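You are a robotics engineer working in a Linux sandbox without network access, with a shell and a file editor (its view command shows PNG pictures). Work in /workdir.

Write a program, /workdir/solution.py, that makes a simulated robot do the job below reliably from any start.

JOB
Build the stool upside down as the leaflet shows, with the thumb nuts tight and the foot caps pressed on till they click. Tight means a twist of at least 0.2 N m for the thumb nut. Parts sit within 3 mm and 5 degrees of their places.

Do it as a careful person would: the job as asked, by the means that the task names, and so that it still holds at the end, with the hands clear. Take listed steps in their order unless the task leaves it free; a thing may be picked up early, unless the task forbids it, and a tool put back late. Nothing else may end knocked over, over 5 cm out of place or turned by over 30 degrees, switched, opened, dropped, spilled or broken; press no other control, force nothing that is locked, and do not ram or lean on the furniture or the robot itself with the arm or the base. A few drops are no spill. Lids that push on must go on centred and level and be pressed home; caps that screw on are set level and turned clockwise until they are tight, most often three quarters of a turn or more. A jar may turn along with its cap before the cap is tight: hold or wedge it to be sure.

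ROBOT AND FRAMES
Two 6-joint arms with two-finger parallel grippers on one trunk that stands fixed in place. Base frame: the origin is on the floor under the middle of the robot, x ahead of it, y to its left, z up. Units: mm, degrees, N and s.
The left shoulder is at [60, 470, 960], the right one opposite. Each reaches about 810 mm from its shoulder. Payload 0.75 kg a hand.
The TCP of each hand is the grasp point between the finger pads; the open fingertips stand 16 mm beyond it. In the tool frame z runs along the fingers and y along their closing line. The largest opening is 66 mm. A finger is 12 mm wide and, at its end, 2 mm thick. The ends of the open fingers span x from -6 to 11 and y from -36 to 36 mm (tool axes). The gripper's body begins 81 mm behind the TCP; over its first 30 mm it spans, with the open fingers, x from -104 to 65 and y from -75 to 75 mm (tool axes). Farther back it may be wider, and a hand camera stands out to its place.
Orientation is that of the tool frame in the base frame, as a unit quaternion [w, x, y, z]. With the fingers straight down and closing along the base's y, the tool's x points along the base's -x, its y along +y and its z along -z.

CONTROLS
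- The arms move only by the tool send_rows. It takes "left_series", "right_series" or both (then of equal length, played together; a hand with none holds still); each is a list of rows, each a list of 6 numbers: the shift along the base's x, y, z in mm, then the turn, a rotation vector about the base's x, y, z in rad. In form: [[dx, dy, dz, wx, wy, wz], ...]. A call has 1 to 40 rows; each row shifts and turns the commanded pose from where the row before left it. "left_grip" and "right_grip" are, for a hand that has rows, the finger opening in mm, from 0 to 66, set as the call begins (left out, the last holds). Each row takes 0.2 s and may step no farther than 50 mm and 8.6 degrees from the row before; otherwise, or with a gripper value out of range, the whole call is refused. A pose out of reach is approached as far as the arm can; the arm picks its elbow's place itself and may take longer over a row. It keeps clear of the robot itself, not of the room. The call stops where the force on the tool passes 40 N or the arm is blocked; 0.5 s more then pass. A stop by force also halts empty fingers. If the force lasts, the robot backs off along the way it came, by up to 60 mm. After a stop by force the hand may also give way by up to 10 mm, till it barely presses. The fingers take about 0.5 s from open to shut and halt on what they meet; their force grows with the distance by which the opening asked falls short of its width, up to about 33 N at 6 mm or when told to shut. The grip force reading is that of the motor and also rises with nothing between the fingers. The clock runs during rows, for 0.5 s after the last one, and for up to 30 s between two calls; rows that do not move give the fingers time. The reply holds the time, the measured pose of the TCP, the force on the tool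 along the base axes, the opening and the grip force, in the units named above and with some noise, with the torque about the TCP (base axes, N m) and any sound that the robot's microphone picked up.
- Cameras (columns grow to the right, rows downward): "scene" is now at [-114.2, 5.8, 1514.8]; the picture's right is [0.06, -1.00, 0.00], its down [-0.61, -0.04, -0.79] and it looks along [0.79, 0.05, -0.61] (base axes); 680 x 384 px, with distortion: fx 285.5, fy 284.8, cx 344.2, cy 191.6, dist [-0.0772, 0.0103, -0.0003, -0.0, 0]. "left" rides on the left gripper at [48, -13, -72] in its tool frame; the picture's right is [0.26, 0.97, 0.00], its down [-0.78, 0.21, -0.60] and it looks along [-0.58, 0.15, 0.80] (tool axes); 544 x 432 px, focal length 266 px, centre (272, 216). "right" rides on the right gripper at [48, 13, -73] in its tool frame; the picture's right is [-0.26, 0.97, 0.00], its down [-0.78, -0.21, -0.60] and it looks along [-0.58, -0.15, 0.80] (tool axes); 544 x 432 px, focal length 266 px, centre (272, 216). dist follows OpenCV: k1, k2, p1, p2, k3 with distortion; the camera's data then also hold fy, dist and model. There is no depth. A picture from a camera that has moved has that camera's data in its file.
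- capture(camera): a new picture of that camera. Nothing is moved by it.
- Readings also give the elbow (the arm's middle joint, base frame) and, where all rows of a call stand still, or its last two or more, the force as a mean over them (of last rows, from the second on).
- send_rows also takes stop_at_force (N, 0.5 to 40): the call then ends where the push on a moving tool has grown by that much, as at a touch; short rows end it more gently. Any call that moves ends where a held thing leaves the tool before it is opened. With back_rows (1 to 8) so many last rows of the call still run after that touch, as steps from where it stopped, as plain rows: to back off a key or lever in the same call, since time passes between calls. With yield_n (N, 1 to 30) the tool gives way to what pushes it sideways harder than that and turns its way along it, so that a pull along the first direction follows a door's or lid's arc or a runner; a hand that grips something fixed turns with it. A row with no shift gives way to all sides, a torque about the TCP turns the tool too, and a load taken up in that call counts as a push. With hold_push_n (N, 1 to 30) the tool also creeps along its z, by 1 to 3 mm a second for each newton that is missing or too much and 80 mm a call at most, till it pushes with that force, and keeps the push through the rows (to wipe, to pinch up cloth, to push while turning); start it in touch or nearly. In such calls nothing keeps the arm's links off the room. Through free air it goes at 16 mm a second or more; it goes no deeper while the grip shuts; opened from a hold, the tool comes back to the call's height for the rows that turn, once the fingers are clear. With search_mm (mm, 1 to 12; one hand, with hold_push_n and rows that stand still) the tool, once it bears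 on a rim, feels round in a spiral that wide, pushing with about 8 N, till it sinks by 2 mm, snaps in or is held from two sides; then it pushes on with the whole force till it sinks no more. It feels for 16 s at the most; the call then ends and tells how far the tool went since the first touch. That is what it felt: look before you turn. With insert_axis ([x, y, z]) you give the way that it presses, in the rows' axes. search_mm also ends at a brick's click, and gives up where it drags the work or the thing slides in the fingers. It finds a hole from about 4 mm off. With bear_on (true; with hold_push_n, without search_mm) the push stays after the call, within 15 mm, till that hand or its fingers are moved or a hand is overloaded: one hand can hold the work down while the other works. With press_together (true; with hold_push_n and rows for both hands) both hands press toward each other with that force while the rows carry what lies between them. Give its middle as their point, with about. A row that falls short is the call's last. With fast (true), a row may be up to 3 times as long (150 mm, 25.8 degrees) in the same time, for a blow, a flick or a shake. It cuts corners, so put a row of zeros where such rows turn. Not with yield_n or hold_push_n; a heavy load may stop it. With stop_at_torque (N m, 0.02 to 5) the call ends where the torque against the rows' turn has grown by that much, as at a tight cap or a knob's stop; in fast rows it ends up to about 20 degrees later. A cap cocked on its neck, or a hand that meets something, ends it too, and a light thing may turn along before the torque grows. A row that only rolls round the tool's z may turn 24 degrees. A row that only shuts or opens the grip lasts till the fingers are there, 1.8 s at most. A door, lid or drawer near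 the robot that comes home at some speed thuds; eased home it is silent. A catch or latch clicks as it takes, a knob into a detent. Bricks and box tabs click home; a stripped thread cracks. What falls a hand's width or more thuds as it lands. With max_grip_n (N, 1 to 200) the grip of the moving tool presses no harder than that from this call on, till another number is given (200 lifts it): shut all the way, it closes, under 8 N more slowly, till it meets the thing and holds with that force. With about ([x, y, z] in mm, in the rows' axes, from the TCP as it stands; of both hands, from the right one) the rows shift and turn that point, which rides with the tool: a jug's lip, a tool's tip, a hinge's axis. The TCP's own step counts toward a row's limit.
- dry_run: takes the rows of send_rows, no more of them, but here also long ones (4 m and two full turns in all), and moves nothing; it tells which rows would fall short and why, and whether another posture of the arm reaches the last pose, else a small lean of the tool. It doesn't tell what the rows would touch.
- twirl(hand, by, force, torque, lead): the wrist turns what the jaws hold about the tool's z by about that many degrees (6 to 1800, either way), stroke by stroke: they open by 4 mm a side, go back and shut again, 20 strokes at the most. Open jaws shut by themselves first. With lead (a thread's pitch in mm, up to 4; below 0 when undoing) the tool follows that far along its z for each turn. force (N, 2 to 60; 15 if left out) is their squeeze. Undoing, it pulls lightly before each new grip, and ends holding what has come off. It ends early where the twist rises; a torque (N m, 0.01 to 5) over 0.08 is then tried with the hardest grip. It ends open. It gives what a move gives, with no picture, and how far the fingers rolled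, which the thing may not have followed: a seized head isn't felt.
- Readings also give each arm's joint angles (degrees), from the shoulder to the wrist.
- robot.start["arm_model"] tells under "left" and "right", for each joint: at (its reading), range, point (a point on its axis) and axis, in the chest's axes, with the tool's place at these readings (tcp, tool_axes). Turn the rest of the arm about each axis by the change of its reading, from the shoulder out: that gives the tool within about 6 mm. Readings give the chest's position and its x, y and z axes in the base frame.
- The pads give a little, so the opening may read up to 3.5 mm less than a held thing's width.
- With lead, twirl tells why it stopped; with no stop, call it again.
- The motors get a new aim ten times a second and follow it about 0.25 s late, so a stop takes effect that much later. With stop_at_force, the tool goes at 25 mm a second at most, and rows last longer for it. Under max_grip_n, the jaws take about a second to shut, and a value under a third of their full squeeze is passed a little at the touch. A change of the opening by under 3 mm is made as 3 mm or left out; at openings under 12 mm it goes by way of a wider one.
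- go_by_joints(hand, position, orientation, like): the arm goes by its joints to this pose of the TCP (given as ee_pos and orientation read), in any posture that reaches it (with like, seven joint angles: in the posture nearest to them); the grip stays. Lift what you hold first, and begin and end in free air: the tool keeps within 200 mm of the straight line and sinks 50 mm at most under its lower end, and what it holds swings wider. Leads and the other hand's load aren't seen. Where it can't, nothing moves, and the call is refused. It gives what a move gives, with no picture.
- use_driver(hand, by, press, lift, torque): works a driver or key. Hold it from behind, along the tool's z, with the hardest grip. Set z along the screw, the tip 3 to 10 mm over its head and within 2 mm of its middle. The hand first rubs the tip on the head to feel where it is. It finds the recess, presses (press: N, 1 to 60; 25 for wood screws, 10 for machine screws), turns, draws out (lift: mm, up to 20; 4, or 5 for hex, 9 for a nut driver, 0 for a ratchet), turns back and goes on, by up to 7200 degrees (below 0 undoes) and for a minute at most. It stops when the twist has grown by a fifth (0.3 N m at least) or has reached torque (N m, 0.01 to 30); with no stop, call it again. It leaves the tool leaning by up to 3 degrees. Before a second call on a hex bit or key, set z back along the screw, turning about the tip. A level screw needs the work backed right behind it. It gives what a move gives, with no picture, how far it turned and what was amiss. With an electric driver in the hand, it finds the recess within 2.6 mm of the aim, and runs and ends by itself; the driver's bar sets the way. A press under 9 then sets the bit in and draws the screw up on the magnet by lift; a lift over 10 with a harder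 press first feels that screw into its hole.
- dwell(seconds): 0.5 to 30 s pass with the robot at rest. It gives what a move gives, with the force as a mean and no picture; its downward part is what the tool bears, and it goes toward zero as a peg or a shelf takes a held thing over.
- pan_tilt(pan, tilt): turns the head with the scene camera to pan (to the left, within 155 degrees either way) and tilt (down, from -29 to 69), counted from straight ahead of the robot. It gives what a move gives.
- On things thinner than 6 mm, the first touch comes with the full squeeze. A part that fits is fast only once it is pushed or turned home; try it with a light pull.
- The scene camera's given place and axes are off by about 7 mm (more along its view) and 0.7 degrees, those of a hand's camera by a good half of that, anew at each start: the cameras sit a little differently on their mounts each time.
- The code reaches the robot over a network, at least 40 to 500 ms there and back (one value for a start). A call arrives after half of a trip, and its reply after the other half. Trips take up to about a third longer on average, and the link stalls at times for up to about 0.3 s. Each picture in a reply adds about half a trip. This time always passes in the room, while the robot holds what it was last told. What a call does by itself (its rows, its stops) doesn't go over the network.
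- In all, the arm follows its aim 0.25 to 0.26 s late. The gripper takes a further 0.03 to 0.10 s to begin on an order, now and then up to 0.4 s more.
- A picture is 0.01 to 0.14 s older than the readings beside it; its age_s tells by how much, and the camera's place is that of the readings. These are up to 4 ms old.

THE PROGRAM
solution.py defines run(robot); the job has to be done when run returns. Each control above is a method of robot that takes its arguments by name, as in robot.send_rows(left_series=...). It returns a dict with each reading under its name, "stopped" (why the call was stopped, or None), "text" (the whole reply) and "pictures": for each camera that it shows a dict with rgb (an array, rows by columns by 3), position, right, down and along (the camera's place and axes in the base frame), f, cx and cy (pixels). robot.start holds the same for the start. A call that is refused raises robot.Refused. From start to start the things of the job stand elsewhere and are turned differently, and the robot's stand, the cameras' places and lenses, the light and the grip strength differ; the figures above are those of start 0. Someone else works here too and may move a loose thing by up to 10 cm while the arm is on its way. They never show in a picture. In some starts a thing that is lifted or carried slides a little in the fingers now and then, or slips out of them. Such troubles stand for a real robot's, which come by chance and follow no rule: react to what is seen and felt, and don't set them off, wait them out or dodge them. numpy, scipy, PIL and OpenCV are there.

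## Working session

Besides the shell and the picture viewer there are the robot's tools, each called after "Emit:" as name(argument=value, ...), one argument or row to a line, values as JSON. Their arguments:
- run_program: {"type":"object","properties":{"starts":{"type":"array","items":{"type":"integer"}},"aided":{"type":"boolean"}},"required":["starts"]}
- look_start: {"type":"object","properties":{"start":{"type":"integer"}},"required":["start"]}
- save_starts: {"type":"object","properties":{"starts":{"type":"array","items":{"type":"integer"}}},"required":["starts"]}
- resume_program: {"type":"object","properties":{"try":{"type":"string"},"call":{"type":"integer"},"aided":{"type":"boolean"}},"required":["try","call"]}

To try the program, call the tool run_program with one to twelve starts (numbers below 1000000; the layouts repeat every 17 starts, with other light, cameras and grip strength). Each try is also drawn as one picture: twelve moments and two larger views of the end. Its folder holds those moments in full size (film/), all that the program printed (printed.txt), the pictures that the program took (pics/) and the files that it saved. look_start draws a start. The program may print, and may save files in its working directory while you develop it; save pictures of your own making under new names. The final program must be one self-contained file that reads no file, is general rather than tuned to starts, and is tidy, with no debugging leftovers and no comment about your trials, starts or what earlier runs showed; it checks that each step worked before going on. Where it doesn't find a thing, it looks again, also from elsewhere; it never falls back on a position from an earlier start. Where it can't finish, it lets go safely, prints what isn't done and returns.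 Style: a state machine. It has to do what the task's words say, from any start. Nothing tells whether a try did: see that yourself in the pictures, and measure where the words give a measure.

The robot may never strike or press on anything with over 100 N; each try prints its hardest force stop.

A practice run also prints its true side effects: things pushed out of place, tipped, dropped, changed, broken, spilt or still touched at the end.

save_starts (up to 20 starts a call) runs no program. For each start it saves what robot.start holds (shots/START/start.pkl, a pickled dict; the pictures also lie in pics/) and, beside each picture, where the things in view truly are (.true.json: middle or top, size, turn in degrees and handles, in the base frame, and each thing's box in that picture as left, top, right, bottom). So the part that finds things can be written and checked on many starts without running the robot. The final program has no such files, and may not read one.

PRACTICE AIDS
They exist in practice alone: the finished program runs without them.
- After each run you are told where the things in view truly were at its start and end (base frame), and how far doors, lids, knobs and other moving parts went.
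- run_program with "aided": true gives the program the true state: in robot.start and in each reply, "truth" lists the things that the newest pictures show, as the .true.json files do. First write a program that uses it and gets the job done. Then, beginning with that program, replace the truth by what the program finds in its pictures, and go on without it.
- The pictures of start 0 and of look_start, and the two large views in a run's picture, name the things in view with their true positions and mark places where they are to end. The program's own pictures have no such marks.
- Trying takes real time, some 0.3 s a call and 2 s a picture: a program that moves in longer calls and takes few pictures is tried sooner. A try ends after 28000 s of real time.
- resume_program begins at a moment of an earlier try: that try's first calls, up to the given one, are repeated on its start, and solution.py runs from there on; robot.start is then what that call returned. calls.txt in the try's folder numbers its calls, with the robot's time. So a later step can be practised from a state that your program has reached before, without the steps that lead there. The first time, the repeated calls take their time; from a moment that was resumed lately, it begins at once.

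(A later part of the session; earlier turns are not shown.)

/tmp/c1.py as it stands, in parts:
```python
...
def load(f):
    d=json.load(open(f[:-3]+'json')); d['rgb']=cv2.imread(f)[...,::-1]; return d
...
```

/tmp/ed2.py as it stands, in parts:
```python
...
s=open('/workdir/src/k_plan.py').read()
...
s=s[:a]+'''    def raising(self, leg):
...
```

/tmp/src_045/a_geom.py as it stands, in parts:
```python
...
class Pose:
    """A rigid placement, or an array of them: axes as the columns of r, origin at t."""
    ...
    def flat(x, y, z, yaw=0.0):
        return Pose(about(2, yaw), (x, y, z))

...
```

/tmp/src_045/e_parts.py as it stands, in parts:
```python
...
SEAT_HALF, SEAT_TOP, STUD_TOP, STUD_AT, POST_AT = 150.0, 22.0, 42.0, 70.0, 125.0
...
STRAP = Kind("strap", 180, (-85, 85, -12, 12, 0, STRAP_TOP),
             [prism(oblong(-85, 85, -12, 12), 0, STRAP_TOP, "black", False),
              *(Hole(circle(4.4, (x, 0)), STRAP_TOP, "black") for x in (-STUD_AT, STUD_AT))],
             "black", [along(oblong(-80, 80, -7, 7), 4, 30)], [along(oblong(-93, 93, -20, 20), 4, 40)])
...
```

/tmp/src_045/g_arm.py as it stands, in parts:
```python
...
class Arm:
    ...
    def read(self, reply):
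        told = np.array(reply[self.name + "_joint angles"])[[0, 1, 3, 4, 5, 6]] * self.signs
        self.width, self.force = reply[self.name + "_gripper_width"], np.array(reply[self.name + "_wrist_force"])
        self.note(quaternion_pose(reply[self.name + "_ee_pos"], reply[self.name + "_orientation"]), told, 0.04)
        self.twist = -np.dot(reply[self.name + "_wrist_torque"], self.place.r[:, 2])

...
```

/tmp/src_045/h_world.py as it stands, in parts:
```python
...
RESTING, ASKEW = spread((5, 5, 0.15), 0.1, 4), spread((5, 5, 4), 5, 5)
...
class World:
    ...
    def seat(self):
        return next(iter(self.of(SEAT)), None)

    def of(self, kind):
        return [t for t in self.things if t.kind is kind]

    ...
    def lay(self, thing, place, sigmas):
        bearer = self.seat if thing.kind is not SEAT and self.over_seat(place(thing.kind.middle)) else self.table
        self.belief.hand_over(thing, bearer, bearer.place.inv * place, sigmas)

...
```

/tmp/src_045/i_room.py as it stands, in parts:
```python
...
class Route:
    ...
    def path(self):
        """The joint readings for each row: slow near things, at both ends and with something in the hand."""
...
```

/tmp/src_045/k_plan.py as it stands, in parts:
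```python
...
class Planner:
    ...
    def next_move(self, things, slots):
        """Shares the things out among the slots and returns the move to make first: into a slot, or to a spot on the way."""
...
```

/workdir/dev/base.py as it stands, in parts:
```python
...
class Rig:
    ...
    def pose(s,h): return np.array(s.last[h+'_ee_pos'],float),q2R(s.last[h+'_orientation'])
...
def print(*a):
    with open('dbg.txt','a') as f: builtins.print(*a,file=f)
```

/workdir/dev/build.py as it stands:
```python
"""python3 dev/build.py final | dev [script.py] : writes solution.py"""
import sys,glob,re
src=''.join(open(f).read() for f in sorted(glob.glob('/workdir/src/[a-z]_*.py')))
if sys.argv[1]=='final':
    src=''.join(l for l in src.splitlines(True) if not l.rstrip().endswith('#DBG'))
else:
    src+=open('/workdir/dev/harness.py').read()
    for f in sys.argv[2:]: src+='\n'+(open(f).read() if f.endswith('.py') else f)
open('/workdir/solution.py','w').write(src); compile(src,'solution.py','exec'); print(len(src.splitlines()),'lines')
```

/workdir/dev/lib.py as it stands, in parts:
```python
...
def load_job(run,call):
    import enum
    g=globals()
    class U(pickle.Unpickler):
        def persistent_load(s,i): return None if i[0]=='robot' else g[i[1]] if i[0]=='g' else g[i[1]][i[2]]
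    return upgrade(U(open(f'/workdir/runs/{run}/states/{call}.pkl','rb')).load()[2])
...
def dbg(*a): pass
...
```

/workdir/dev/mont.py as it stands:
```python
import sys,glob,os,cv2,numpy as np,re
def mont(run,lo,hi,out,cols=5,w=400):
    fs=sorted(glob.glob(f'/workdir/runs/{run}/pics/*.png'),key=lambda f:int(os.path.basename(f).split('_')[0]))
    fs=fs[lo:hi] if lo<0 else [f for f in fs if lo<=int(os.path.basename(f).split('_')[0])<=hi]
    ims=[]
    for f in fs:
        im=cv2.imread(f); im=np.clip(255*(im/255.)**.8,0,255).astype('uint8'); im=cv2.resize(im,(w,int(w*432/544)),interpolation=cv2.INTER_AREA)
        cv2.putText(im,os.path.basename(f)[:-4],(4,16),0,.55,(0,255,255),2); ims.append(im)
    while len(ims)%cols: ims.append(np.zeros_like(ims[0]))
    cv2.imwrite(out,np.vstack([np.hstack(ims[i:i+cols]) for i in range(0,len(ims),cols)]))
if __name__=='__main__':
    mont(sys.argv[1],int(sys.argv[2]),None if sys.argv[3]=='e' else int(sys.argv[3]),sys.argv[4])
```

```bash
cd /workdir && cat src/i_room.py | sed -n 1,110p; cat dev/lib.py | head -60; cat dev/upgrade.py; grep -n "def load_job" -A12 dev/*.py | head -30
```

```text
# ---------------------------------------------------------------- keeping clear

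ROBOT = Kind("robot", 0, [(-400, 190, -700, 700, 0, 835), (-60, 135, 400, 540, 835, 1020), (-60, 135, -540, -400, 835, 1020)])
FALLEN_LEG = Kind("fallen leg", 0, (-110, 110, -110, 110, -60, 165))
BODY_BEADS = [*((0, y, -97, 19) for y in np.linspace(-58, 58, 7)), (-80, 0, -118, 31), (-42, 0, -120, 26), (35, 0, -103, 22),
              (0, 0, -135, 38), (0, 0, -170, 36), (0, 0, -200, 38)]
RAIL_CORNERS = grid((-10, 10), (-67, 67), (-90, -104), [13])
FOREARM_SHARES, FOREARM_RADIUS = np.linspace(0.12, 0.85, 7), 30.0
DETOURS = grid((0, 60, 130, 220), (-90, 0, 90), (0, 40, 90, 150, 220))


def hand_beads(arm, width):
    """Spheres (x, y, z, radius) that fill the hand, in the tool's frame."""
    beads = [*BODY_BEADS, (48, -13 * arm.side, -83, 17)]
    for depth, side in itertools.product((1.3, 4.5, 9, 15, 22, 31, 42, 55, 70), (1, -1)):
        radius = 1.15 + 0.17 * depth
        for x in np.linspace(-1.9 - 0.363 * depth + radius, 8.2 + 0.2 * depth - radius, 3):
            beads.append((x, side * (width / 2 + 0.1 * depth + radius), 16.3 - depth, radius))
    return np.array(beads)


def thing_beads(kind, pose):
    """Spheres that fill a thing at this pose."""
    beads = []
    for box in kind.boxes:
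        radius = np.ptp(box, axis=1).min() / 2
        axes = [np.linspace(low + radius, high - radius, math.ceil((high - low - 2 * radius) / 20) + 1) for low, high in box]
        beads += [(*point, radius) for point in pose(grid(*axes))]
    return np.array(beads)


def past_ends(q, margin):
    """Whether a joint is nearer to the end of its range than this."""
    return ~np.all((q > JOINT_LOW + margin) & (q < JOINT_HIGH - margin), -1)


def awkwardness(q):
    """The cost of a posture: stretched out, with the wrist straight, or near a joint's end."""
    cost = beyond(-q[..., 2], -50, 12) + beyond(-q[..., 2], -28, 1.5) + beyond(-q[..., 4], -35, 7) + beyond(abs(q[..., 3]), 70, 30)
    cost += np.sum(beyond(q, JOINT_HIGH - 16, 4) + beyond(-q, -JOINT_LOW - 16, 4), -1)
    return np.where(np.isnan(cost), np.inf, cost)


class Room:
    """What stands in the way of an arm."""

    def __init__(self, solids, floor=-np.inf):
        self.solids, self.floor = solids, floor

    @staticmethod
    def of(world, without=None):
        standing = [(t.kind, t.place) for t in world.things if t is not without and not isinstance(t.bearer, Arm)]
        standing += [(FALLEN_LEG, t.place) for t in world.fallen if t.kind is LEG and t is not without]
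        return Room([(ROBOT, Pose()), *standing], world.table.place.t[2])

    def gaps(self, points):
        """How far each point is from the nearest thing, 100 mm at most."""
        flat = points.reshape(-1, 3)
        gaps = np.minimum(flat[:, 2] - self.floor, 100)
        for kind, place in self.solids:
            corners = place(kind.corners)
            near = np.arange(len(flat))
            for axis in (2, 1, 0):
                values = flat[near, axis]
                near = near[(values > corners[:, axis].min() - 70) & (values < corners[:, axis].max() + 70)]
            local = place.inv(flat[near])[:, None]
            out = np.maximum(kind.boxes[..., 0] - local, local - kind.boxes[..., 1])
            gaps[near] = np.minimum(gaps[near], np.min(np.linalg.norm(np.maximum(out, 0), axis=2) + np.minimum(out.max(2), 0), 1))
        return gaps.reshape(points.shape[:-1])

    def crowding(self, points, radii):
        """The cost of spheres lying nearer to things than is safe; the larger ones need more room."""
        want = 1.2 + 0.45 * radii
        short = np.max(1 - (self.gaps(points) - radii) / want, -1)
        return beyond(short, 0, 0.35) + beyond(short, 0.85, 0.05)

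    def rate(self, arm, q, beads):
        """The cost of each posture, with the hand and the forearm among the things."""
        cost = awkwardness(arm.as_read(q))
        fair = cost < 25
        cost[fair] += self.crowding(*arm_beads(arm, q[fair], beads))
        return cost


def arm_beads(arm, q, beads):
    """The centres and radii of the spheres of the hand and the forearm."""
    links = Links(arm.shoulder, q)
    forearm = links.wrist[..., None, :] + FOREARM_SHARES[:, None] * (links.elbow - links.wrist)[..., None, :]
    return np.concatenate([links.tool(beads[:, :3]), forearm], -2), np.r_[beads[:, 3], np.full(len(FOREARM_SHARES), FOREARM_RADIUS)]


class Route:
    """A way for an arm from where it is to a pose of its tool, by two points at most that are raised or drawn in."""

    def __init__(self, world, arm, tool, grip=None, without=None):
        self.world, self.room, self.arm, held = world, Room.of(world, without), arm, arm.held
        self.beads = np.vstack([hand_beads(arm, max(arm.width, grip or 0)), *([thing_beads(held.kind, held.pose)] if held else [])])
        self.upright = held.pose.r[:, 2] if held and held.kind is LEG and held.place.lean < 15 else None
        start, goal = arm.q + arm.errors[OFFSETS], arm.joints_for(tool, None) + arm.errors[OFFSETS]
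        lowest = start[1] if arm.pinned(start) else -np.inf
        highest = max(goal[1], lowest) if arm.pinned(goal) else np.inf
        outs, ins = self._detours(start, lowest, highest), self._detours(goal, lowest, highest)
        leaving, arriving = self._cost(self._between(start, outs, 9)), self._cost(self._between(ins, goal, 9))
        tips = [Links(arm.shoulder, q).tool.t for q in (outs, ins)]
        least = leaving[:, None] + arriving + np.linalg.norm(tips[0][:, None] - tips[1], axis=2)
        best, corners = np.inf, (start, goal)
        for i, j in np.transpose(np.unravel_index(np.argsort(least, axis=None)[:400], least.shape)):
            if least[i, j] > 0.8 * best:
import glob,pickle,json,os,sys
for _f in sorted(glob.glob('/workdir/src/[a-x]_*.py')): exec(compile(open(_f).read(),_f,'exec'))
exec(open("/workdir/dev/models.py").read())
np.set_printoptions(precision=2,suppress=True,linewidth=200)
def q2R(q): return Rotation.from_quat([q[1],q[2],q[3],q[0]]).as_matrix()
def crude_block(p):
    m=(p.paint['finger']>0.5).astype('uint8'); m=cv2.morphologyEx(m,cv2.MORPH_OPEN,np.ones((5,5)))
    n,l,st,_=cv2.connectedComponentsWithStats(m)
    p.blocked=cv2.dilate(np.isin(l,[i for i in range(1,n) if st[i,4]>9000]).astype('uint8'),np.ones((9,9)))
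def draw(p,items,k=2,cam=None):
    im=cv2.resize(p.rgb.astype('uint8'),None,fx=k,fy=k,interpolation=cv2.INTER_CUBIC)
    for e,pose in items:
        uv=p.project(pose(e.points),cam); r=e.misfit(p,pose,cam)
        for u,rr in zip(uv,r):
            x,y=((u+.5)*k).astype(int)
            if 0<=x<im.shape[1] and 0<=y<im.shape[0]: im[y,x]=(0,255,255) if abs(rr)<.7 else (255,0,255)
    return im
def tile(ims,out,cols=2,rot=True):
    ims=[i[::-1,::-1] if rot else i for i in ims]
    h=max(i.shape[0] for i in ims);w=max(i.shape[1] for i in ims);rows=(len(ims)+cols-1)//cols
    W=np.zeros((h*rows,w*cols,3),'uint8')
    for j,i in enumerate(ims): W[j//cols*h:j//cols*h+i.shape[0],j%cols*w:j%cols*w+i.shape[1]]=i
    cv2.imwrite(out,W[...,::-1])
def load_views(run):
    L=pickle.load(open(run+'/log.pkl','rb')); V=[]; last=L[0][1]
    for tag,r in L:
        if 'left_ee_pos' in r: last=r; ltag=tag
        if tag=='cap':
            for c,d in r['pictures'].items():
                if c!='scene': V.append((c,d,last,ltag))
    return L,V
def cam_fit(p,bodies,scheds=((30,12),(20,6),(10,3),(5,1.5),(3,.7),(3,.5)),sig=np.r_[15,15,15,.08,.08,.08]):
    P0=p.pose
    for reach,sc in scheds:
        E=[(Edges(p,[q for q in m if reach<12 or q.paint!='steel'],ps,reach,[b for b in bodies if b[0] is not m or b[1] is not ps]),ps) for m,ps in bodies]
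        base=p.pose; w=np.concatenate([e.weight for e,_ in E])**.5
        def res(x):
            c=base.nudged(x); r=np.concatenate([e.misfit(p,ps,c) for e,ps in E])/sc
            return np.r_[w*np.sign(r)*np.sqrt(np.log1p(r*r)),c.minus(P0)/sig]
        p.pose=base.nudged(optimize.least_squares(res,np.zeros(6),x_scale=[1,1,1,.005,.005,.005],max_nfev=12).x)
    return E
def zoom(p,items,centre,half=(45,35),k=8,found=True):
    x0,y0=(np.array(centre)-half).astype(int); w,h=2*half[0],2*half[1]
    A=np.array([[1/k,0,x0+.5/k-.5],[0,1/k,y0+.5/k-.5]])
    im=cv2.warpAffine(p.rgb,A,(w*k,h*k),flags=cv2.INTER_CUBIC|cv2.WARP_INVERSE_MAP); im=np.clip(255*(np.clip(im,0,255)/255)**.8,0,255).astype('uint8')
    T=lambda u:tuple(int(round(a)) for a in (u-(x0,y0)+.5)*k-.5)
    for e,pose in items:
        for u,m in zip(p.project(pose(e.points)),e.pixels):
            if abs(u-centre).max()<400:
                if found: cv2.circle(im,T(m),1,(255,0,255),-1)
                cv2.circle(im,T(u),1,(0,255,255),-1)
    return im
def calls(run):
    out=[]; f=open(f'/workdir/runs/{run}/calls.pkl','rb')
    while True:
        try: out.append(pickle.load(f))
        except EOFError: return out
def pics_of(run):
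    return [(kw['camera'],r['pictures'][kw['camera']]) for _,n,kw,r in calls(run) if n=='capture']
def paintmap(p):
def upgrade(job):
    w=job.world
    if w.outline is not None and w.outline.shape[1]==2: w.outline=spatial.ConvexHull(w.outline).equations
    for t in w.things: t.__dict__.setdefault('troubles',0)
    w.__dict__.setdefault('fallen',[]); job.cell.__dict__.setdefault('support',{})
    for s in job.slots: s.__dict__.setdefault('turned',0.0)
    w.__dict__.setdefault('last_seen',{})
    for k,v in dict(waived={RACK},searches=0,fumbles=0).items(): job.__dict__.setdefault(k,v)
    if job.planner and job.planner.handicaps[job.arms[0],LEG].shape[1]!=len(HANDLING[LEG].tilts):
        for a in job.arms: h=job.planner.handicaps[a,LEG]; job.planner.handicaps[a,LEG]=np.c_[h,h[:,[1,3,5,23,24,25,26,27,28]]]
    return job
dev/lib.py:81:def load_job(run,call):
dev/lib.py-82-    import enum
dev/lib.py-83-    g=globals()
dev/lib.py-84-    class U(pickle.Unpickler):
dev/lib.py-85-        def persistent_load(s,i): return None if i[0]=='robot' else g[i[1]] if i[0]=='g' else g[i[1]][i[2]]
dev/lib.py-86-    return upgrade(U(open(f'/workdir/runs/{run}/states/{call}.pkl','rb')).load()[2])
dev/lib.py-87-exec(open('/workdir/dev/upgrade.py').read())
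dev/lib.py-88-def pic_at(run,call):
dev/lib.py-89-    k=[c for c,n,kw,r in calls(run) if n=='capture'].index(call)
dev/lib.py-90-    f=[f for f in sorted(glob.glob(f'/workdir/runs/{run}/pics/*.json'),key=lambda f:int(os.path.basename(f).split('_')[0])) if not os.path.basename(f).startswith('000')][k]; d=json.load(open(f)); d['rgb']=cv2.imread(f[:-4]+'png')[...,::-1]; return d
dev/lib.py-91-def reply_at(run,call): return next(r for c,n,kw,r in calls(run) if c==call)
dev/lib.py-92-def dbg(*a): pass
dev/lib.py-93-def dbg_look(*a): pass
```

```bash
cd /workdir && cat src/f_find.py | sed -n 110,226p; cat src/e_parts.py; sed -n 1,50p src/f_belief.py
```

```text
    areas, spans = stats[1:, cv2.CC_STAT_AREA] * scale ** 2, stats[1:, 2:4].max(1) * scale
    if kind.small:
        return points[(areas > (25 if kind is WASHER else 130)) & (spans > 11) & (spans < 75)]
    return points[(areas > 600) & (spans > 35) & (spans < 330)]


def unclaimed(picture, kind, near, blur):
    """Where the picture shows the thing's paint and nothing accounts for it, blurred by so many mm at this point."""
    paint = picture.paint[kind.paint] * (picture.claimed == 0) * (picture.blocked == 0)
    return cv2.GaussianBlur(paint.astype(np.float32), (0, 0), picture.f * blur / np.linalg.norm(near - picture.pose.t))


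def centre_of_blot(pictures, kind, near):
    """The point near this one at which all the pictures show an unclaimed patch of the thing's paint."""
    points, score = near + grid(range(-24, 25, 2), range(-24, 25, 2), range(-20, 31, 2)), 0
    for picture in pictures:
        inner, outer = (unclaimed(picture, kind, near, share * kind.radius) for share in (0.4, 1.1))
        score += read_at(inner - outer, picture.project(points))
    return points[np.argmax(score)]


def size_up(pictures, kind, centre, screens, room):
    """The way in which a small thing most likely lies about this point: how close it fits, its support and its pose.
    It has to rest on something in the room; with no room given, it is upright on a stud."""
    found = []
    for stances in kind.stances[:None if room else 1]:
        tries = []
        for stance in stances:
            place = Pose(stance, centre) * Pose(None, -kind.middle)
            moved = place.shifted(grid(range(-4, 5, 2), range(-4, 5, 2), range(-8, 7, 2)))
            score = sum(contrast(picture, kind, place, moved, 4) for picture in pictures)
            tries.append((score.max(), Pose(stance, moved.t[np.argmax(score)])))
        for _, place in sorted(tries, key=lambda option: -option[0])[:12]:
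            pivot = Pose(None, place(kind.middle))
            fits = [fit_alone([picture], kind, place, spread(1.2, 0, 5), screens, pivot) for picture in pictures]
            place = place.nudged(np.mean([fit[0].minus(place) for fit in fits], 0) * (1, 1, 1, 0, 0, 1))
            doubt = 0.02 * (round(place.lean) % 90 > 0) + (beyond(abs(room.gaps(place(kind.hull)).min()), 1.5, 9) if room else 0)
            found.append((np.mean([fit[2] for fit in fits]) - doubt, np.mean([fit[1] for fit in fits]), place))
    size_up.all = sorted(found, key=lambda option: -option[0])  #DBG
    return max(found, key=lambda option: option[0])


def locate(pictures, kind, near, screens, floor):
    """The way in which a large thing most likely lies near this point: how close it fits, its support and its pose."""
    dice, beads = np.random.default_rng(0), thing_beads(kind, Pose())
    headings, spins = dice.uniform(0, 360, (2, 1, 12000))
    r = about(2, headings) @ about(1, (115 if kind is LEG else 45) * dice.random(12000) ** 2) @ about(2, spins)
    centre = beads[:, 3] @ beads[:, :3] / beads[:, 3].sum()
    t = np.r_[near[:2], floor] + dice.normal(0, (30, 30, 20), r.shape[:-1])
    for stage, blur in enumerate(np.geomspace(16, 2.5, 14)):
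        t[..., 2] = np.maximum(t[..., 2], floor - ((kind.corners - centre) @ r[..., 2, :, None]).min((-2, -1)))
        points = Pose(r, t)(beads[:, :3] - centre)
        score = sum(np.sqrt(read_at(unclaimed(p, kind, near, blur), p.project(points))) for p in pictures) @ beads[:, 3]
        if stage:
            rows = np.argsort(-score.max(1))[:60 - 4 * stage]
            best = rows, score[rows].argmax(1)
        else:
            best = 0, np.argsort(-score[0])[:60]
        r, t = r[best], t[best]
        places, steps = Pose(r, t) * Pose(None, -centre), dice.normal(0, 0.6 * blur, (len(t), 80, 6)) * np.linspace(0, 1.5, 80)[:, None]
        r, t = turn(steps[..., 3:].reshape(-1, 3) / 60).reshape(len(t), -1, 3, 3) @ r[:, None], t[:, None] + steps[..., :3]

    def refined(place, tilt):
        place, support, closeness = fit_alone(pictures, kind, place, spread(6, tilt, 8), screens, Pose(None, place(centre)))
        return closeness + 0.04 * (tilt < 1), support, place, tilt

    level = [place for k in range(2) for place in look_alikes(kind, places[k].levelled(centre))]
    fits = [refined(places[k], 8) for k in range(len(t))] + [refined(place, 0.02) for place in level]
    for count in (5, 3, 2, 2, 1):
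        fits = [refined(*fit[2:]) for fit in sorted(fits, key=lambda fit: -fit[0])[:count]]
    return fits[0][:3]


def hole_depth(picture, pose):
    """How much darker the middle of a nut's top is than the face around it."""
    ring, middle = (read_at(picture.paint["dark"], picture.project(pose(along(circle(r), NUT_TOP, 12)))) for r in (8, 1.2))
    return np.percentile(middle, 70) - np.percentile(ring, 75)


def coarse_turn(picture, things, reach):
    """The turn of the camera, of so many degrees at most, after which the colours suit these things best; and if they do."""
    best = np.zeros(3)
    for step in (reach / 5, reach / 20):
        turns = best + np.radians(step) * grid(*[range(-5, 6)] * 3)
        moved = Pose(turn(turns).swapaxes(-1, -2), picture.pose.t) * Pose(None, -picture.pose.t)
        score = sum(likeness(picture, t.kind, moved * t.place) * len(t.kind.inside) for t in things)
        best = turns[np.argmax(score - 150 * np.sum(turns ** 2, 1))]
    return best, score.max() > 30


def table_top(picture):
    """Which pixels show the green table top, or something that stands before it."""
    green = ((picture.paint["green"] > 0.5) & ~picture.bluish & (picture.grey > 0.3 * picture.level)).astype(np.uint8)
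    _, labels, stats, _ = cv2.connectedComponentsWithStats(cv2.morphologyEx(green, cv2.MORPH_OPEN, np.ones((5, 5))))
    areas, top = stats[1:, cv2.CC_STAT_AREA], np.zeros_like(green)
    if len(areas):
        pixels = np.argwhere(np.isin(labels, 1 + np.flatnonzero(areas > 0.3 * areas.max())))[:, ::-1]
        cv2.fillConvexPoly(top, cv2.convexHull(pixels.astype(np.int32)), 1)
    return top > 0


def table_outline(picture):
    """The lines that bound the table top, each as its outward normal and offset."""
    corners = cv2.convexHull(np.argwhere(table_top(picture))[:, ::-1].astype(np.int32))[:, 0]
    return spatial.ConvexHull(picture.on_level(corners, TABLE_Z)[:, :2]).equations


def grain(picture, seat):
    """Above zero where the wood's grain runs along the seat's x, below where it runs along its y."""
    marks = np.arange(-120.0, 121, 3)
    pixels = picture.project(seat(grid(marks, marks, [SEAT_TOP]))).reshape(len(marks), -1, 2)
    shade = cv2.GaussianBlur(read_at(picture.paint["dark"], pixels), (0, 0), 0.8)
    shown = ndimage.binary_erosion(picture.shows(pixels), iterations=3)
    if shown.sum() < 1000:
        return 0.0
    along_x, along_y = (np.median(abs(slope[shown])) for slope in np.gradient(shade))
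    return np.log(along_y / along_x) * shown.mean()


# ---------------------------------------------------------------- the parts

SEAT_HALF, SEAT_TOP, STUD_TOP, STUD_AT, POST_AT = 150.0, 22.0, 42.0, 70.0, 125.0
POST_TOP, PLATE_TOP, STRAP_TOP, WASHER_TOP, NUT_TOP, CAP_TOP, CAP_DEPTH = 178.0, 3.0, 5.0, 2.0, 17.0, 24.0, 18.0
REST_TOP, PEG_TOP, PEGS = 14.0, 18.0, (-75, -25, 25, 75)
PLATE_HOLE = np.array([55.0, 55.0, 0.0])
CORNERS = np.array([(-1, -1), (1, -1), (1, 1), (-1, 1)])
STUDS = np.c_[CORNERS * STUD_AT, np.full(4, 33.0)]


class Kind:
    """A kind of thing: its shape, the boxes that it fills, points inside and outside by which it is spotted,
    and, if it is small, the ways it can come to lie after a fall (leans, each with the span of its headings)."""

    def __init__(self, name, period, boxes, shape=(), paint=None, inside=(), outside=(), leans=()):
        self.name, self.period, self.shape, self.paint = name, period, shape, paint
        self.boxes = np.array(boxes, float).reshape(-1, 3, 2)
        self.inside, self.outside = (np.vstack(p) if p else None for p in (inside, outside))
        self.corners = np.vstack([grid(*box) for box in self.boxes])
        self.hull = np.vstack([part.corners for part in shape if isinstance(part, Solid)] or [self.corners])
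        self.middle = (self.corners.min(0) + self.corners.max(0)) / 2
        self.radius = np.linalg.norm((self.corners - self.middle)[:, :2], axis=1).max()
        self.stances = [about(2, np.arange(0, span, 15)) @ about(1, lean) for lean, span in leans]
        self.small, self.blot_height = bool(leans), min(self.middle[2], 35)
        self.least_support = 0.2 if paint == "black" else 0.3


def seat_kind():
    levels = [(2, 0), (0, 2), (0, SEAT_TOP - 2), (2, SEAT_TOP)]
    shape = [Solid([(rounded_square(SEAT_HALF - inset, 12 - inset), z) for inset, z in levels], "wood")]
    boxes = [(-SEAT_HALF, SEAT_HALF, -SEAT_HALF, SEAT_HALF, 0, SEAT_TOP)]
    for x, y in CORNERS * STUD_AT:
        shape.append(turned([(3, SEAT_TOP), (3, STUD_TOP - 0.8), (2.2, STUD_TOP)], "steel", (x, y), 16))
        boxes.append((x - 3, x + 3, y - 3, y + 3, SEAT_TOP, STUD_TOP))
    for corner, place in itertools.product(CORNERS, ((125, 49), (49, 125))):
        shape.append(turned([(2, SEAT_TOP), (2, 29), (0.8, 31)], "steel", corner * place, 8))
    return Kind("seat", 90, boxes, shape, "wood", [along(rounded_square(142, 12), SEAT_TOP, 40), along(circle(50), SEAT_TOP, 8)],
                [along(rounded_square(165, 20), 11, 40)])


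def leg_kind():
    plate = np.array([[8, 8], [82, 8], [82, 66], [66, 82], [8, 82]], float)
    shape = [prism(rounded_square(8, 1.2, 2), 0, POST_TOP, "gold"),
             prism(oblong(8, 88, -7.8, 7.8), 0, 15.8, "gold"), prism(oblong(-7.8, 7.8, 8, 88), 0, 15.8, "gold"),
             prism(plate, 0, PLATE_TOP, "gold"), Hole(circle(3.4, PLATE_HOLE[:2]), PLATE_TOP, "gold"),
             Hole(circle(2.3, (76, 0)), 16, "gold"), Hole(circle(2.3, (0, 76)), 16, "gold")]
    boxes = [(-8, 8, -8, 8, 0, POST_TOP), (8, 88, -8, 8, 0, 16), (-8, 8, 8, 88, 0, 16), (8, 82, 8, 82, 0, PLATE_TOP)]
    inside = [grid([0], [0], range(30, 171, 10)), along(oblong(0, 73, 0, 73), 6, 20), along(circle(18, (38, 38)), 6, 4)]
    outside = [along(oblong(-22, 98, -22, 98), 6, 28), grid((-15, 15), (-15, 15), (90, 130, 170))]
    return Kind("leg", 360, boxes, shape, "gold", inside, outside)


SEAT, LEG = seat_kind(), leg_kind()
STRAP = Kind("strap", 180, (-85, 85, -12, 12, 0, STRAP_TOP),
             [prism(oblong(-85, 85, -12, 12), 0, STRAP_TOP, "black", False),
              *(Hole(circle(4.4, (x, 0)), STRAP_TOP, "black") for x in (-STUD_AT, STUD_AT))],
             "black", [along(oblong(-80, 80, -7, 7), 4, 30)], [along(oblong(-93, 93, -20, 20), 4, 40)])
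WASHER = Kind("washer", 0, (-9, 9, -9, 9, 0, WASHER_TOP),
              [turned([(10, 0), (10, WASHER_TOP)], "bright"), Hole(circle(3.5), WASHER_TOP, "steel"), Hole(circle(3.5), 0, "steel", -1)],
              "steel", [along(circle(7), 2, 12)], [along(circle(14), 2, 16)], ((0, 1), (20, 360), (55, 360), (90, 180)))
NUT = Kind("nut", 0, (-12, 12, -12, 12, 0, NUT_TOP),
           [turned([(12, 5), (12.65, 6), (12.65, NUT_TOP - 1), (11.6, NUT_TOP)], "black"), turned([(7.5, 0), (7.5, 5)], "black"),
            Hole(circle(3.7), NUT_TOP, "black"), Hole(circle(3.3), 0, "black", -1)],
           "black", [along(circle(9), 12, 12), along(circle(4), 12, 4)], [along(circle(23), 12, 20)],
           ((0, 1), (15, 360), (42, 360), (90, 360), (135, 360), (165, 360), (180, 1)))
CAP = Kind("cap", 90, (-11, 11, -11, 11, 0, CAP_TOP),
           [Solid([(oblong(-half, half, -half, half), z) for half, z in ((11, 0), (11, CAP_TOP - 2), (9.5, CAP_TOP))], "black", True),
            Hole(oblong(-8.5, 8.5, -8.5, 8.5), 0, "black", -1)],
           "black", [NUT.inside], [NUT.outside], ((0, 90), (15, 360), (75, 360), (90, 360), (105, 360), (165, 360), (180, 90)))
RACK = Kind("washer board", 180, [(-100, 100, -18, 18, 0, 6), *((x - 4, x + 4, -4, 4, 0, 21) for x in PEGS)],
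            [prism(oblong(-100, 100, -18, 18), 0, 6, "wood", False)],
            "wood", [along(oblong(-95, 95, -12, 12), 6, 30)], [along(oblong(-110, 110, -28, 28), 6, 40)])
REST = Kind("strap rest", 180, [(x - 7, x + 7, -30, 30, 0, REST_TOP) for x in (-46, 46)])
LEAFLET = Kind("leaflet", 360, [(15 * k, 130 - 15 * k, -212, 212, 100 * k, 100 * k + 100) for k in range(3)], (), "steel",
               [grid([3], np.linspace(-200, 200, 21), [8]), grid([10], (-204, -198, 198, 204), [30])],
               [grid([-12], np.linspace(-200, 200, 21), [0]), grid([10], (-232, -222, 222, 232), [30])])


# ---------------------------------------------------------------- what is known, and how well

def spread(shift, tilt, yaw=None):
    """Standard deviations of a pose, from mm along its three axes and degrees."""
    return np.r_[np.broadcast_to(shift, 3), np.radians([tilt, tilt, tilt if yaw is None else yaw])]


def carried(pose_r, lever):
    """Maps a shift and turn in the given axes to the shift and turn of a point at the end of the lever."""
    rates = np.zeros((6, 6))
    rates[:3, :3] = rates[3:, 3:] = pose_r
    rates[:3, 3:] = np.cross(pose_r.T, lever).T
    return rates


class Belief:
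    """A Kalman filter over the errors of the arms and the poses of the things."""

    def __init__(self):
        self.cov = np.zeros((0, 0))
        self.members = []

    def add(self, member, sigmas):
        count = len(self.cov)
        member.block = np.arange(count, count + len(sigmas))
        self.cov = np.pad(self.cov, (0, len(sigmas)))
        self.members.append(member)
        self.fade(member.block, sigmas)

    def fade(self, block, sigmas, kept=0.0):
        """Forgets all but a share of what was learnt about these entries."""
        self.cov[block] *= kept
        self.cov[:, block] *= kept
        self.cov[block, block] += (1 - kept ** 2) * np.square(sigmas)

    def loosen(self, thing, sigmas, pivot=None, kept=1.0):
        """Allows for the thing having shifted and turned about a point, both in the frame of what bears it."""
        lever = carried(np.eye(3), np.zeros(3) if pivot is None else thing.pose.t - pivot)
        self.fade(thing.block, 0, kept)
        self.cov[np.ix_(thing.block, thing.block)] += lever @ np.diag(np.square(sigmas)) @ lever.T

    def hand_over(self, thing, bearer, pose, sigmas, pivot=None):
        thing.bearer, thing.pose = bearer, pose
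        self.loosen(thing, sigmas, pivot, 0.0)

    def correct(self, change):
        for member in self.members:
            member.correct(change[member.block])
```

```bash
cd /workdir && grep -n "PICK strap" runs/042_start{256,257,258,260}/dbg.txt | cut -c1-170; cat > /tmp/t1.py <<'E'
exec(open('/workdir/dev/lib.py').read())
import time
run='042_start256'
c=[int(l.split()[0]) for l in open(f'/workdir/runs/{run}/dbg.txt') if 'PICK strap' in l][-1]
for dz in (0,-1,-2,-3,2):
    job=load_job(run,c); w=job.world
    st=[t for t in w.of(STRAP) if t.loose][0]; slots=[s for s in job.slots if s.kind is STRAP and s.thing is None]
    w.lay(st,w.seat.place*Pose.flat(0,0,SEAT_TOP+dz,slots[0].pose.yaw),RESTING)
    t=time.time(); m=job.planner.next_move([st],slots); print(dz,'%.1f'%m.cost,m.slot is not None,'%.1f s'%(time.time()-t))
E
python3 /tmp/t1.py
```

```text
runs/042_start256/dbg.txt:593: 262  445.4 PICK strap [448.69 427.69 754.51] left cost 2.1 tilt 10 to [491.92  52.54 765.44] slot
runs/042_start256/dbg.txt:638: 289  481.6 PICK strap [394.91 432.39 754.49] left cost 1.7 tilt 10 to [351.53  57.18 765.04] slot
runs/042_start257/dbg.txt:764: 380  583.0 PICK strap [508.18 362.47 753.28] left cost 3.0 tilt 15 to [488.41  29.91 764.29] slot
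runs/042_start257/dbg.txt:819: 411  622.4 PICK strap [454.57 365.92 753.39] left cost 2.1 tilt 0 to [348.55  27.65 764.23] slot
runs/042_start258/dbg.txt:356: 156  237.8 PICK strap [433.65 335.79 753.18] left cost 2.9 tilt 10 to [484.09  25.49 764.1 ] slot
runs/042_start258/dbg.txt:404: 186  272.9 PICK strap [379.73 335.18 753.42] left cost 2.0 tilt 0 to [344.52  18.63 764.28] slot
runs/042_start260/dbg.txt:595: 299  451.9 PICK strap [461.14 446.19 754.6 ] left cost 2.3 tilt 5 to [478.04  52.54 765.53] slot
runs/042_start260/dbg.txt:636: 324  481.8 PICK strap [407.99 435.31 754.64] left cost 2.2 tilt 0 to [338.02  47.08 765.64] slot
0 0.9 True 0.2 s
-1 0.9 True 0.2 s
-2 0.9 True 0.2 s
-3 1.5 True 0.2 s
2 0.9 True 0.2 s
```

```bash
cd /workdir && cat > dev/undef.py <<'E'
import symtable,builtins,sys
src=open(sys.argv[1] if len(sys.argv)>1 else '/workdir/solution.py').read()
top=symtable.symtable(src,'s','exec')
defined={s.get_name() for s in top.get_symbols() if s.is_assigned() or s.is_imported() or s.is_namespace()}|set(dir(builtins))
def walk(t):
    for s in t.get_symbols():
        if s.is_referenced() and s.is_global() and s.get_name() not in defined: print('undefined',s.get_name(),'in',t.get_name())
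    for c in t.get_children(): walk(c)
walk(top)
E
python3 dev/undef.py; cmp solution.py runs/045_start276/solution.py && echo same; sed -n 50,147p src/f_belief.py; grep -n "DBG" src/[a-g]_*.py src/i_*.py | cut -c1-150
```

```text
same
            member.correct(change[member.block])

    def observe(self, rates, miss, sigmas):
        """Learns that what changes at these rates is off by so much."""
        lead = self.cov @ rates.T
        gain = np.linalg.solve(rates @ lead + np.diag(np.square(sigmas)), lead.T).T
        self.cov -= gain @ lead.T
        self.correct(gain @ miss)

    def between(self, thing, camera):
        """How the thing moves in the camera's view with each entry."""
        origin = thing.place.t
        return thing.rates(origin, len(self.cov)) - camera.rates(origin, len(self.cov))

    def blur(self, thing, camera, picture, cov):
        """By how many pixels the thing may be off in the picture."""
        rates = self.between(thing, camera)
        place, local = thing.place, rates @ cov @ rates.T
        points = place(np.vstack([part.starts[::max(len(part.starts) // 6, 1)] for part in thing.shape[:4]]))
        points = points[picture.shows(picture.project(points), -150)]
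        worst = 0.0
        for point in points:
            lever = carried(np.eye(3), point - place.t)[:3]
            worst = max(worst, np.sqrt(np.trace(lever @ local @ lever.T) / 2) / max(np.linalg.norm(point - picture.pose.t), 60))
        return worst * picture.f

    def fit(self, picture, camera, things, screens, least=0.0):
        """Fits the things to the picture and learns from those that it bears out. Returns their support."""
        support = {}
        while things:
            total, cov, found = self._converge(picture, camera, things, screens)
            support.update({t: e.support(picture, t.place) for t, e in found.items() if e.expected >= 12})
            doubted = [t for t in things if t in support and support[t] < max(t.kind.least_support, least)]
            if not doubted:
                self.cov = (cov + cov.T) / 2
                break
            self.correct(-total)
            picture.pose = camera.place
            things = [t for t in things if t not in doubted]
        return support

    def _converge(self, picture, camera, things, screens):
        total, cov = np.zeros(len(self.cov)), self.cov
        widest = {t: 26.0 for t in things}
        for stage in range(7):
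            reach = {t: round(2.5 * self.blur(t, camera, picture, cov) + 1.5) for t in things}
            reach = {t: float(np.clip(reach[t], 2 + (stage == 0), widest[t])) for t in things}
            if stage:
                reach = {t: max(reach[t], round(0.35 * widest[t])) for t in things}
            widest = {t: max(2.0, round(0.7 * reach[t])) for t in things}
            found = {}
            for t in things:
                others = [(s.shape, s.place) for s in screens if s is not t]
                found[t] = Edges(picture, t.shape, t.place, reach[t], others)
            used = [t for t in things if found[t].expected >= 12 and len(found[t].points) >= 5]
            if not used:
                break
            for step in range(3):
                rates = np.vstack([self.between(t, camera) for t in used])
                scales = [reach[t] * (0.4, 0.28, 0.22)[step] for t in used]
                normals, pulls = zip(*(found[t].equations(picture, t.place, s) for t, s in zip(used, scales)))
                normal, lead = linalg.block_diag(*normals), self.cov @ rates.T
                gain = np.linalg.solve(np.eye(len(rates)) + rates @ lead @ normal, lead.T).T
                change = gain @ (normal @ rates @ total - np.concatenate(pulls))
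                self.correct(change - total)
                total, picture.pose = change, camera.place
            cov = self.cov - gain @ normal @ lead.T
            if max(reach.values()) <= 2:
                break
        return total, cov, found


class Thing:
    """Something with a pose relative to what bears it: the table, the seat or a hand."""

    def __init__(self, pose, bearer=None, kind=None):
        self.kind, self.pose, self.bearer = kind, pose, bearer
        self.loose, self.clarity, self.troubles = True, 0.0, 0

    @property
    def shape(self):
        return self.kind.shape

    @property
    def place(self):
        return self.bearer.place * self.pose if self.bearer else self.pose

    @property
    def tipped(self):
        return self.place.lean > (12 if self.kind.small else 4)

    def correct(self, change):
        self.pose = self.pose.nudged(change)

    def rates(self, point, size):
        rates = self.bearer.rates(point, size) if self.bearer else np.zeros((6, size))
        rates[:, self.block] += carried(self.bearer.place.r if self.bearer else np.eye(3), point - self.place.t)
        return rates
src/f_find.py:148:    size_up.all = sorted(found, key=lambda option: -option[0])  #DBG
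src/i_room.py:118:        dbg("  route", arm.name[0], "to", tool.t, "q", self.q[-1].round(), "length %.0f least gap %.1f" % (self.steps.sum(), self.ga
```

```bash
cd /workdir && python3 - <<'E'
import glob,os,json
for s in (285,273,277):
    fs=sorted(glob.glob(f'/workdir/runs/045_start{s}/pics/*.json'),key=lambda f:int(os.path.basename(f).split('_')[0]))
    print(s,len(fs),'scene at',[os.path.basename(f).split('_')[0] for f in fs if 'scene' in f], os.path.basename(fs[-1]))
print(json.load(open(fs[10])))
E
python3 dev/mont.py 045_start277 -40 e /tmp/m277.png
```

```text
285 297 scene at ['000', '007', '031', '072'] 1313_right.json
273 511 scene at ['000', '008', '061', '091', '116', '136', '147', '189', '306', '405', '589'] 2074_right.json
277 514 scene at ['000', '008', '032', '275', '1056', '1082', '1375', '1521'] 1675_right.json
{'position': [375.1, -449.9, 1069.9], 'right': [0.5328, 0.846, 0.0191], 'down': [0.6696, -0.4352, 0.6018], 'along': [0.5175, -0.3079, -0.7984], 'f': 266.1, 'cx': 272.0, 'cy': 216.0, 'age_s': 0.04}
```

View /tmp/m277.png

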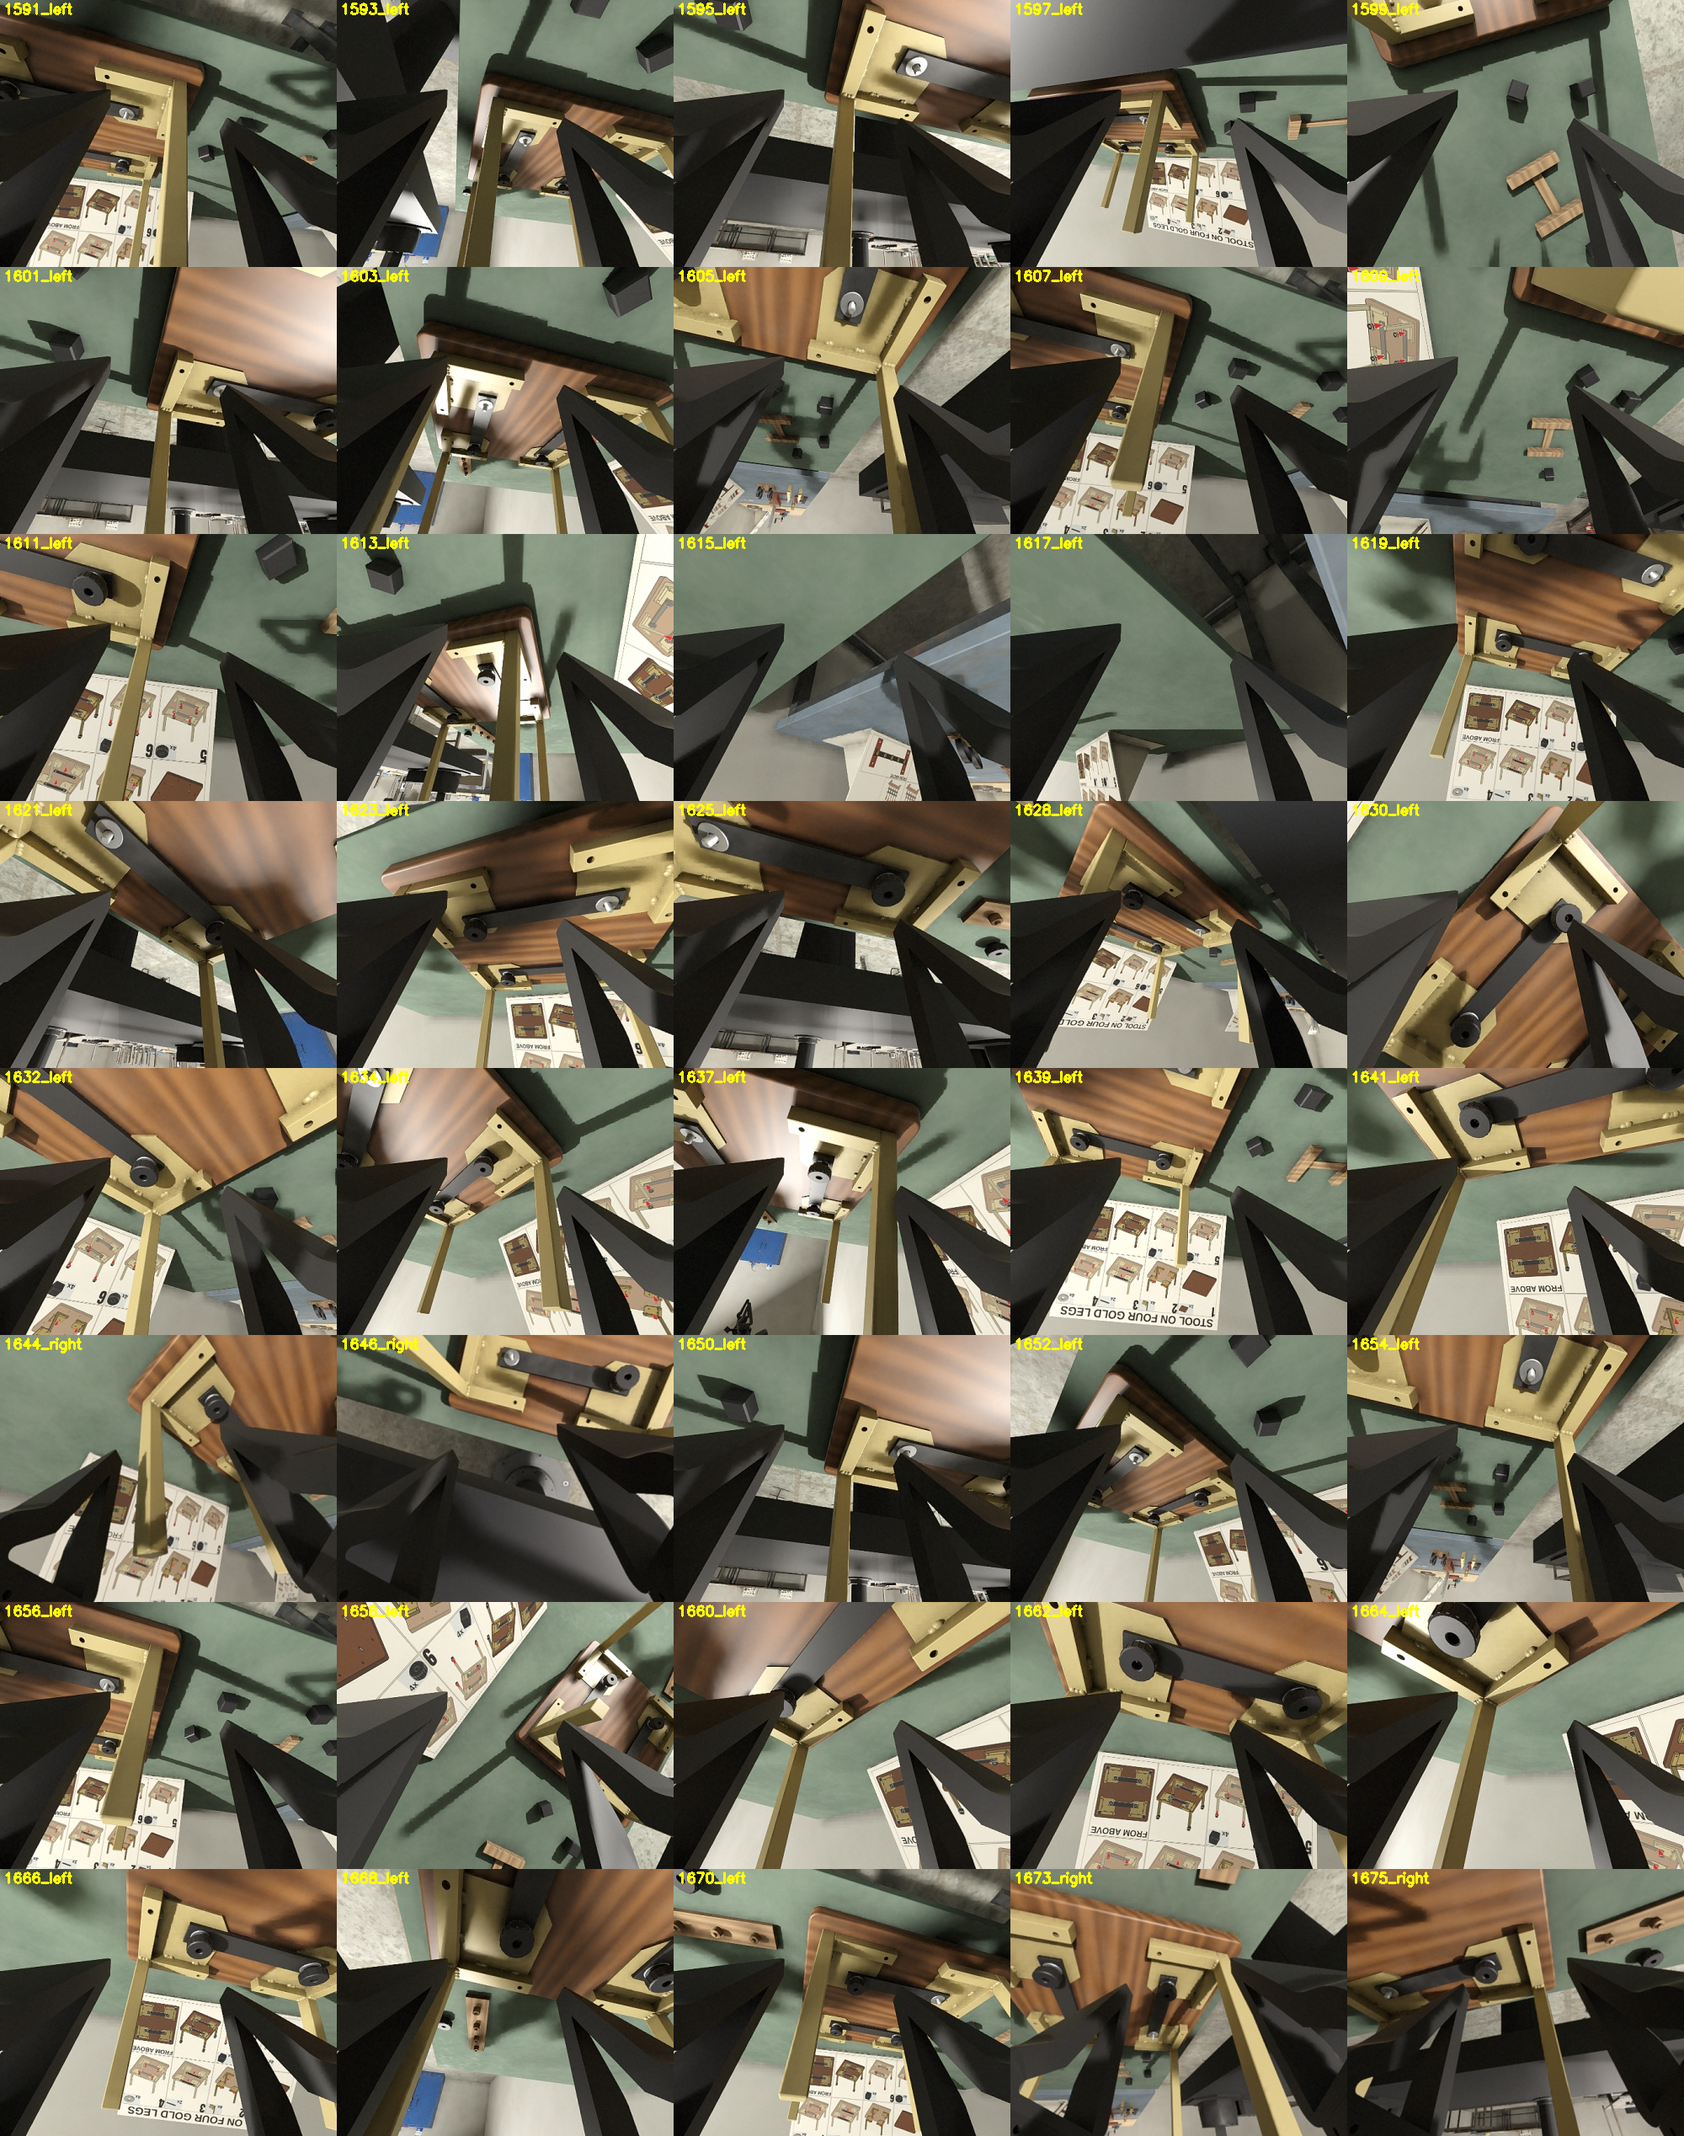

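```bash
cd /workdir && python3 dev/build.py dev "STOP_AT=lambda job: job.upsets>=20 or _S.now>1300 or any(s.thing for s in job.slots if s.kind is WASHER)"
```

```text
3078 lines
```

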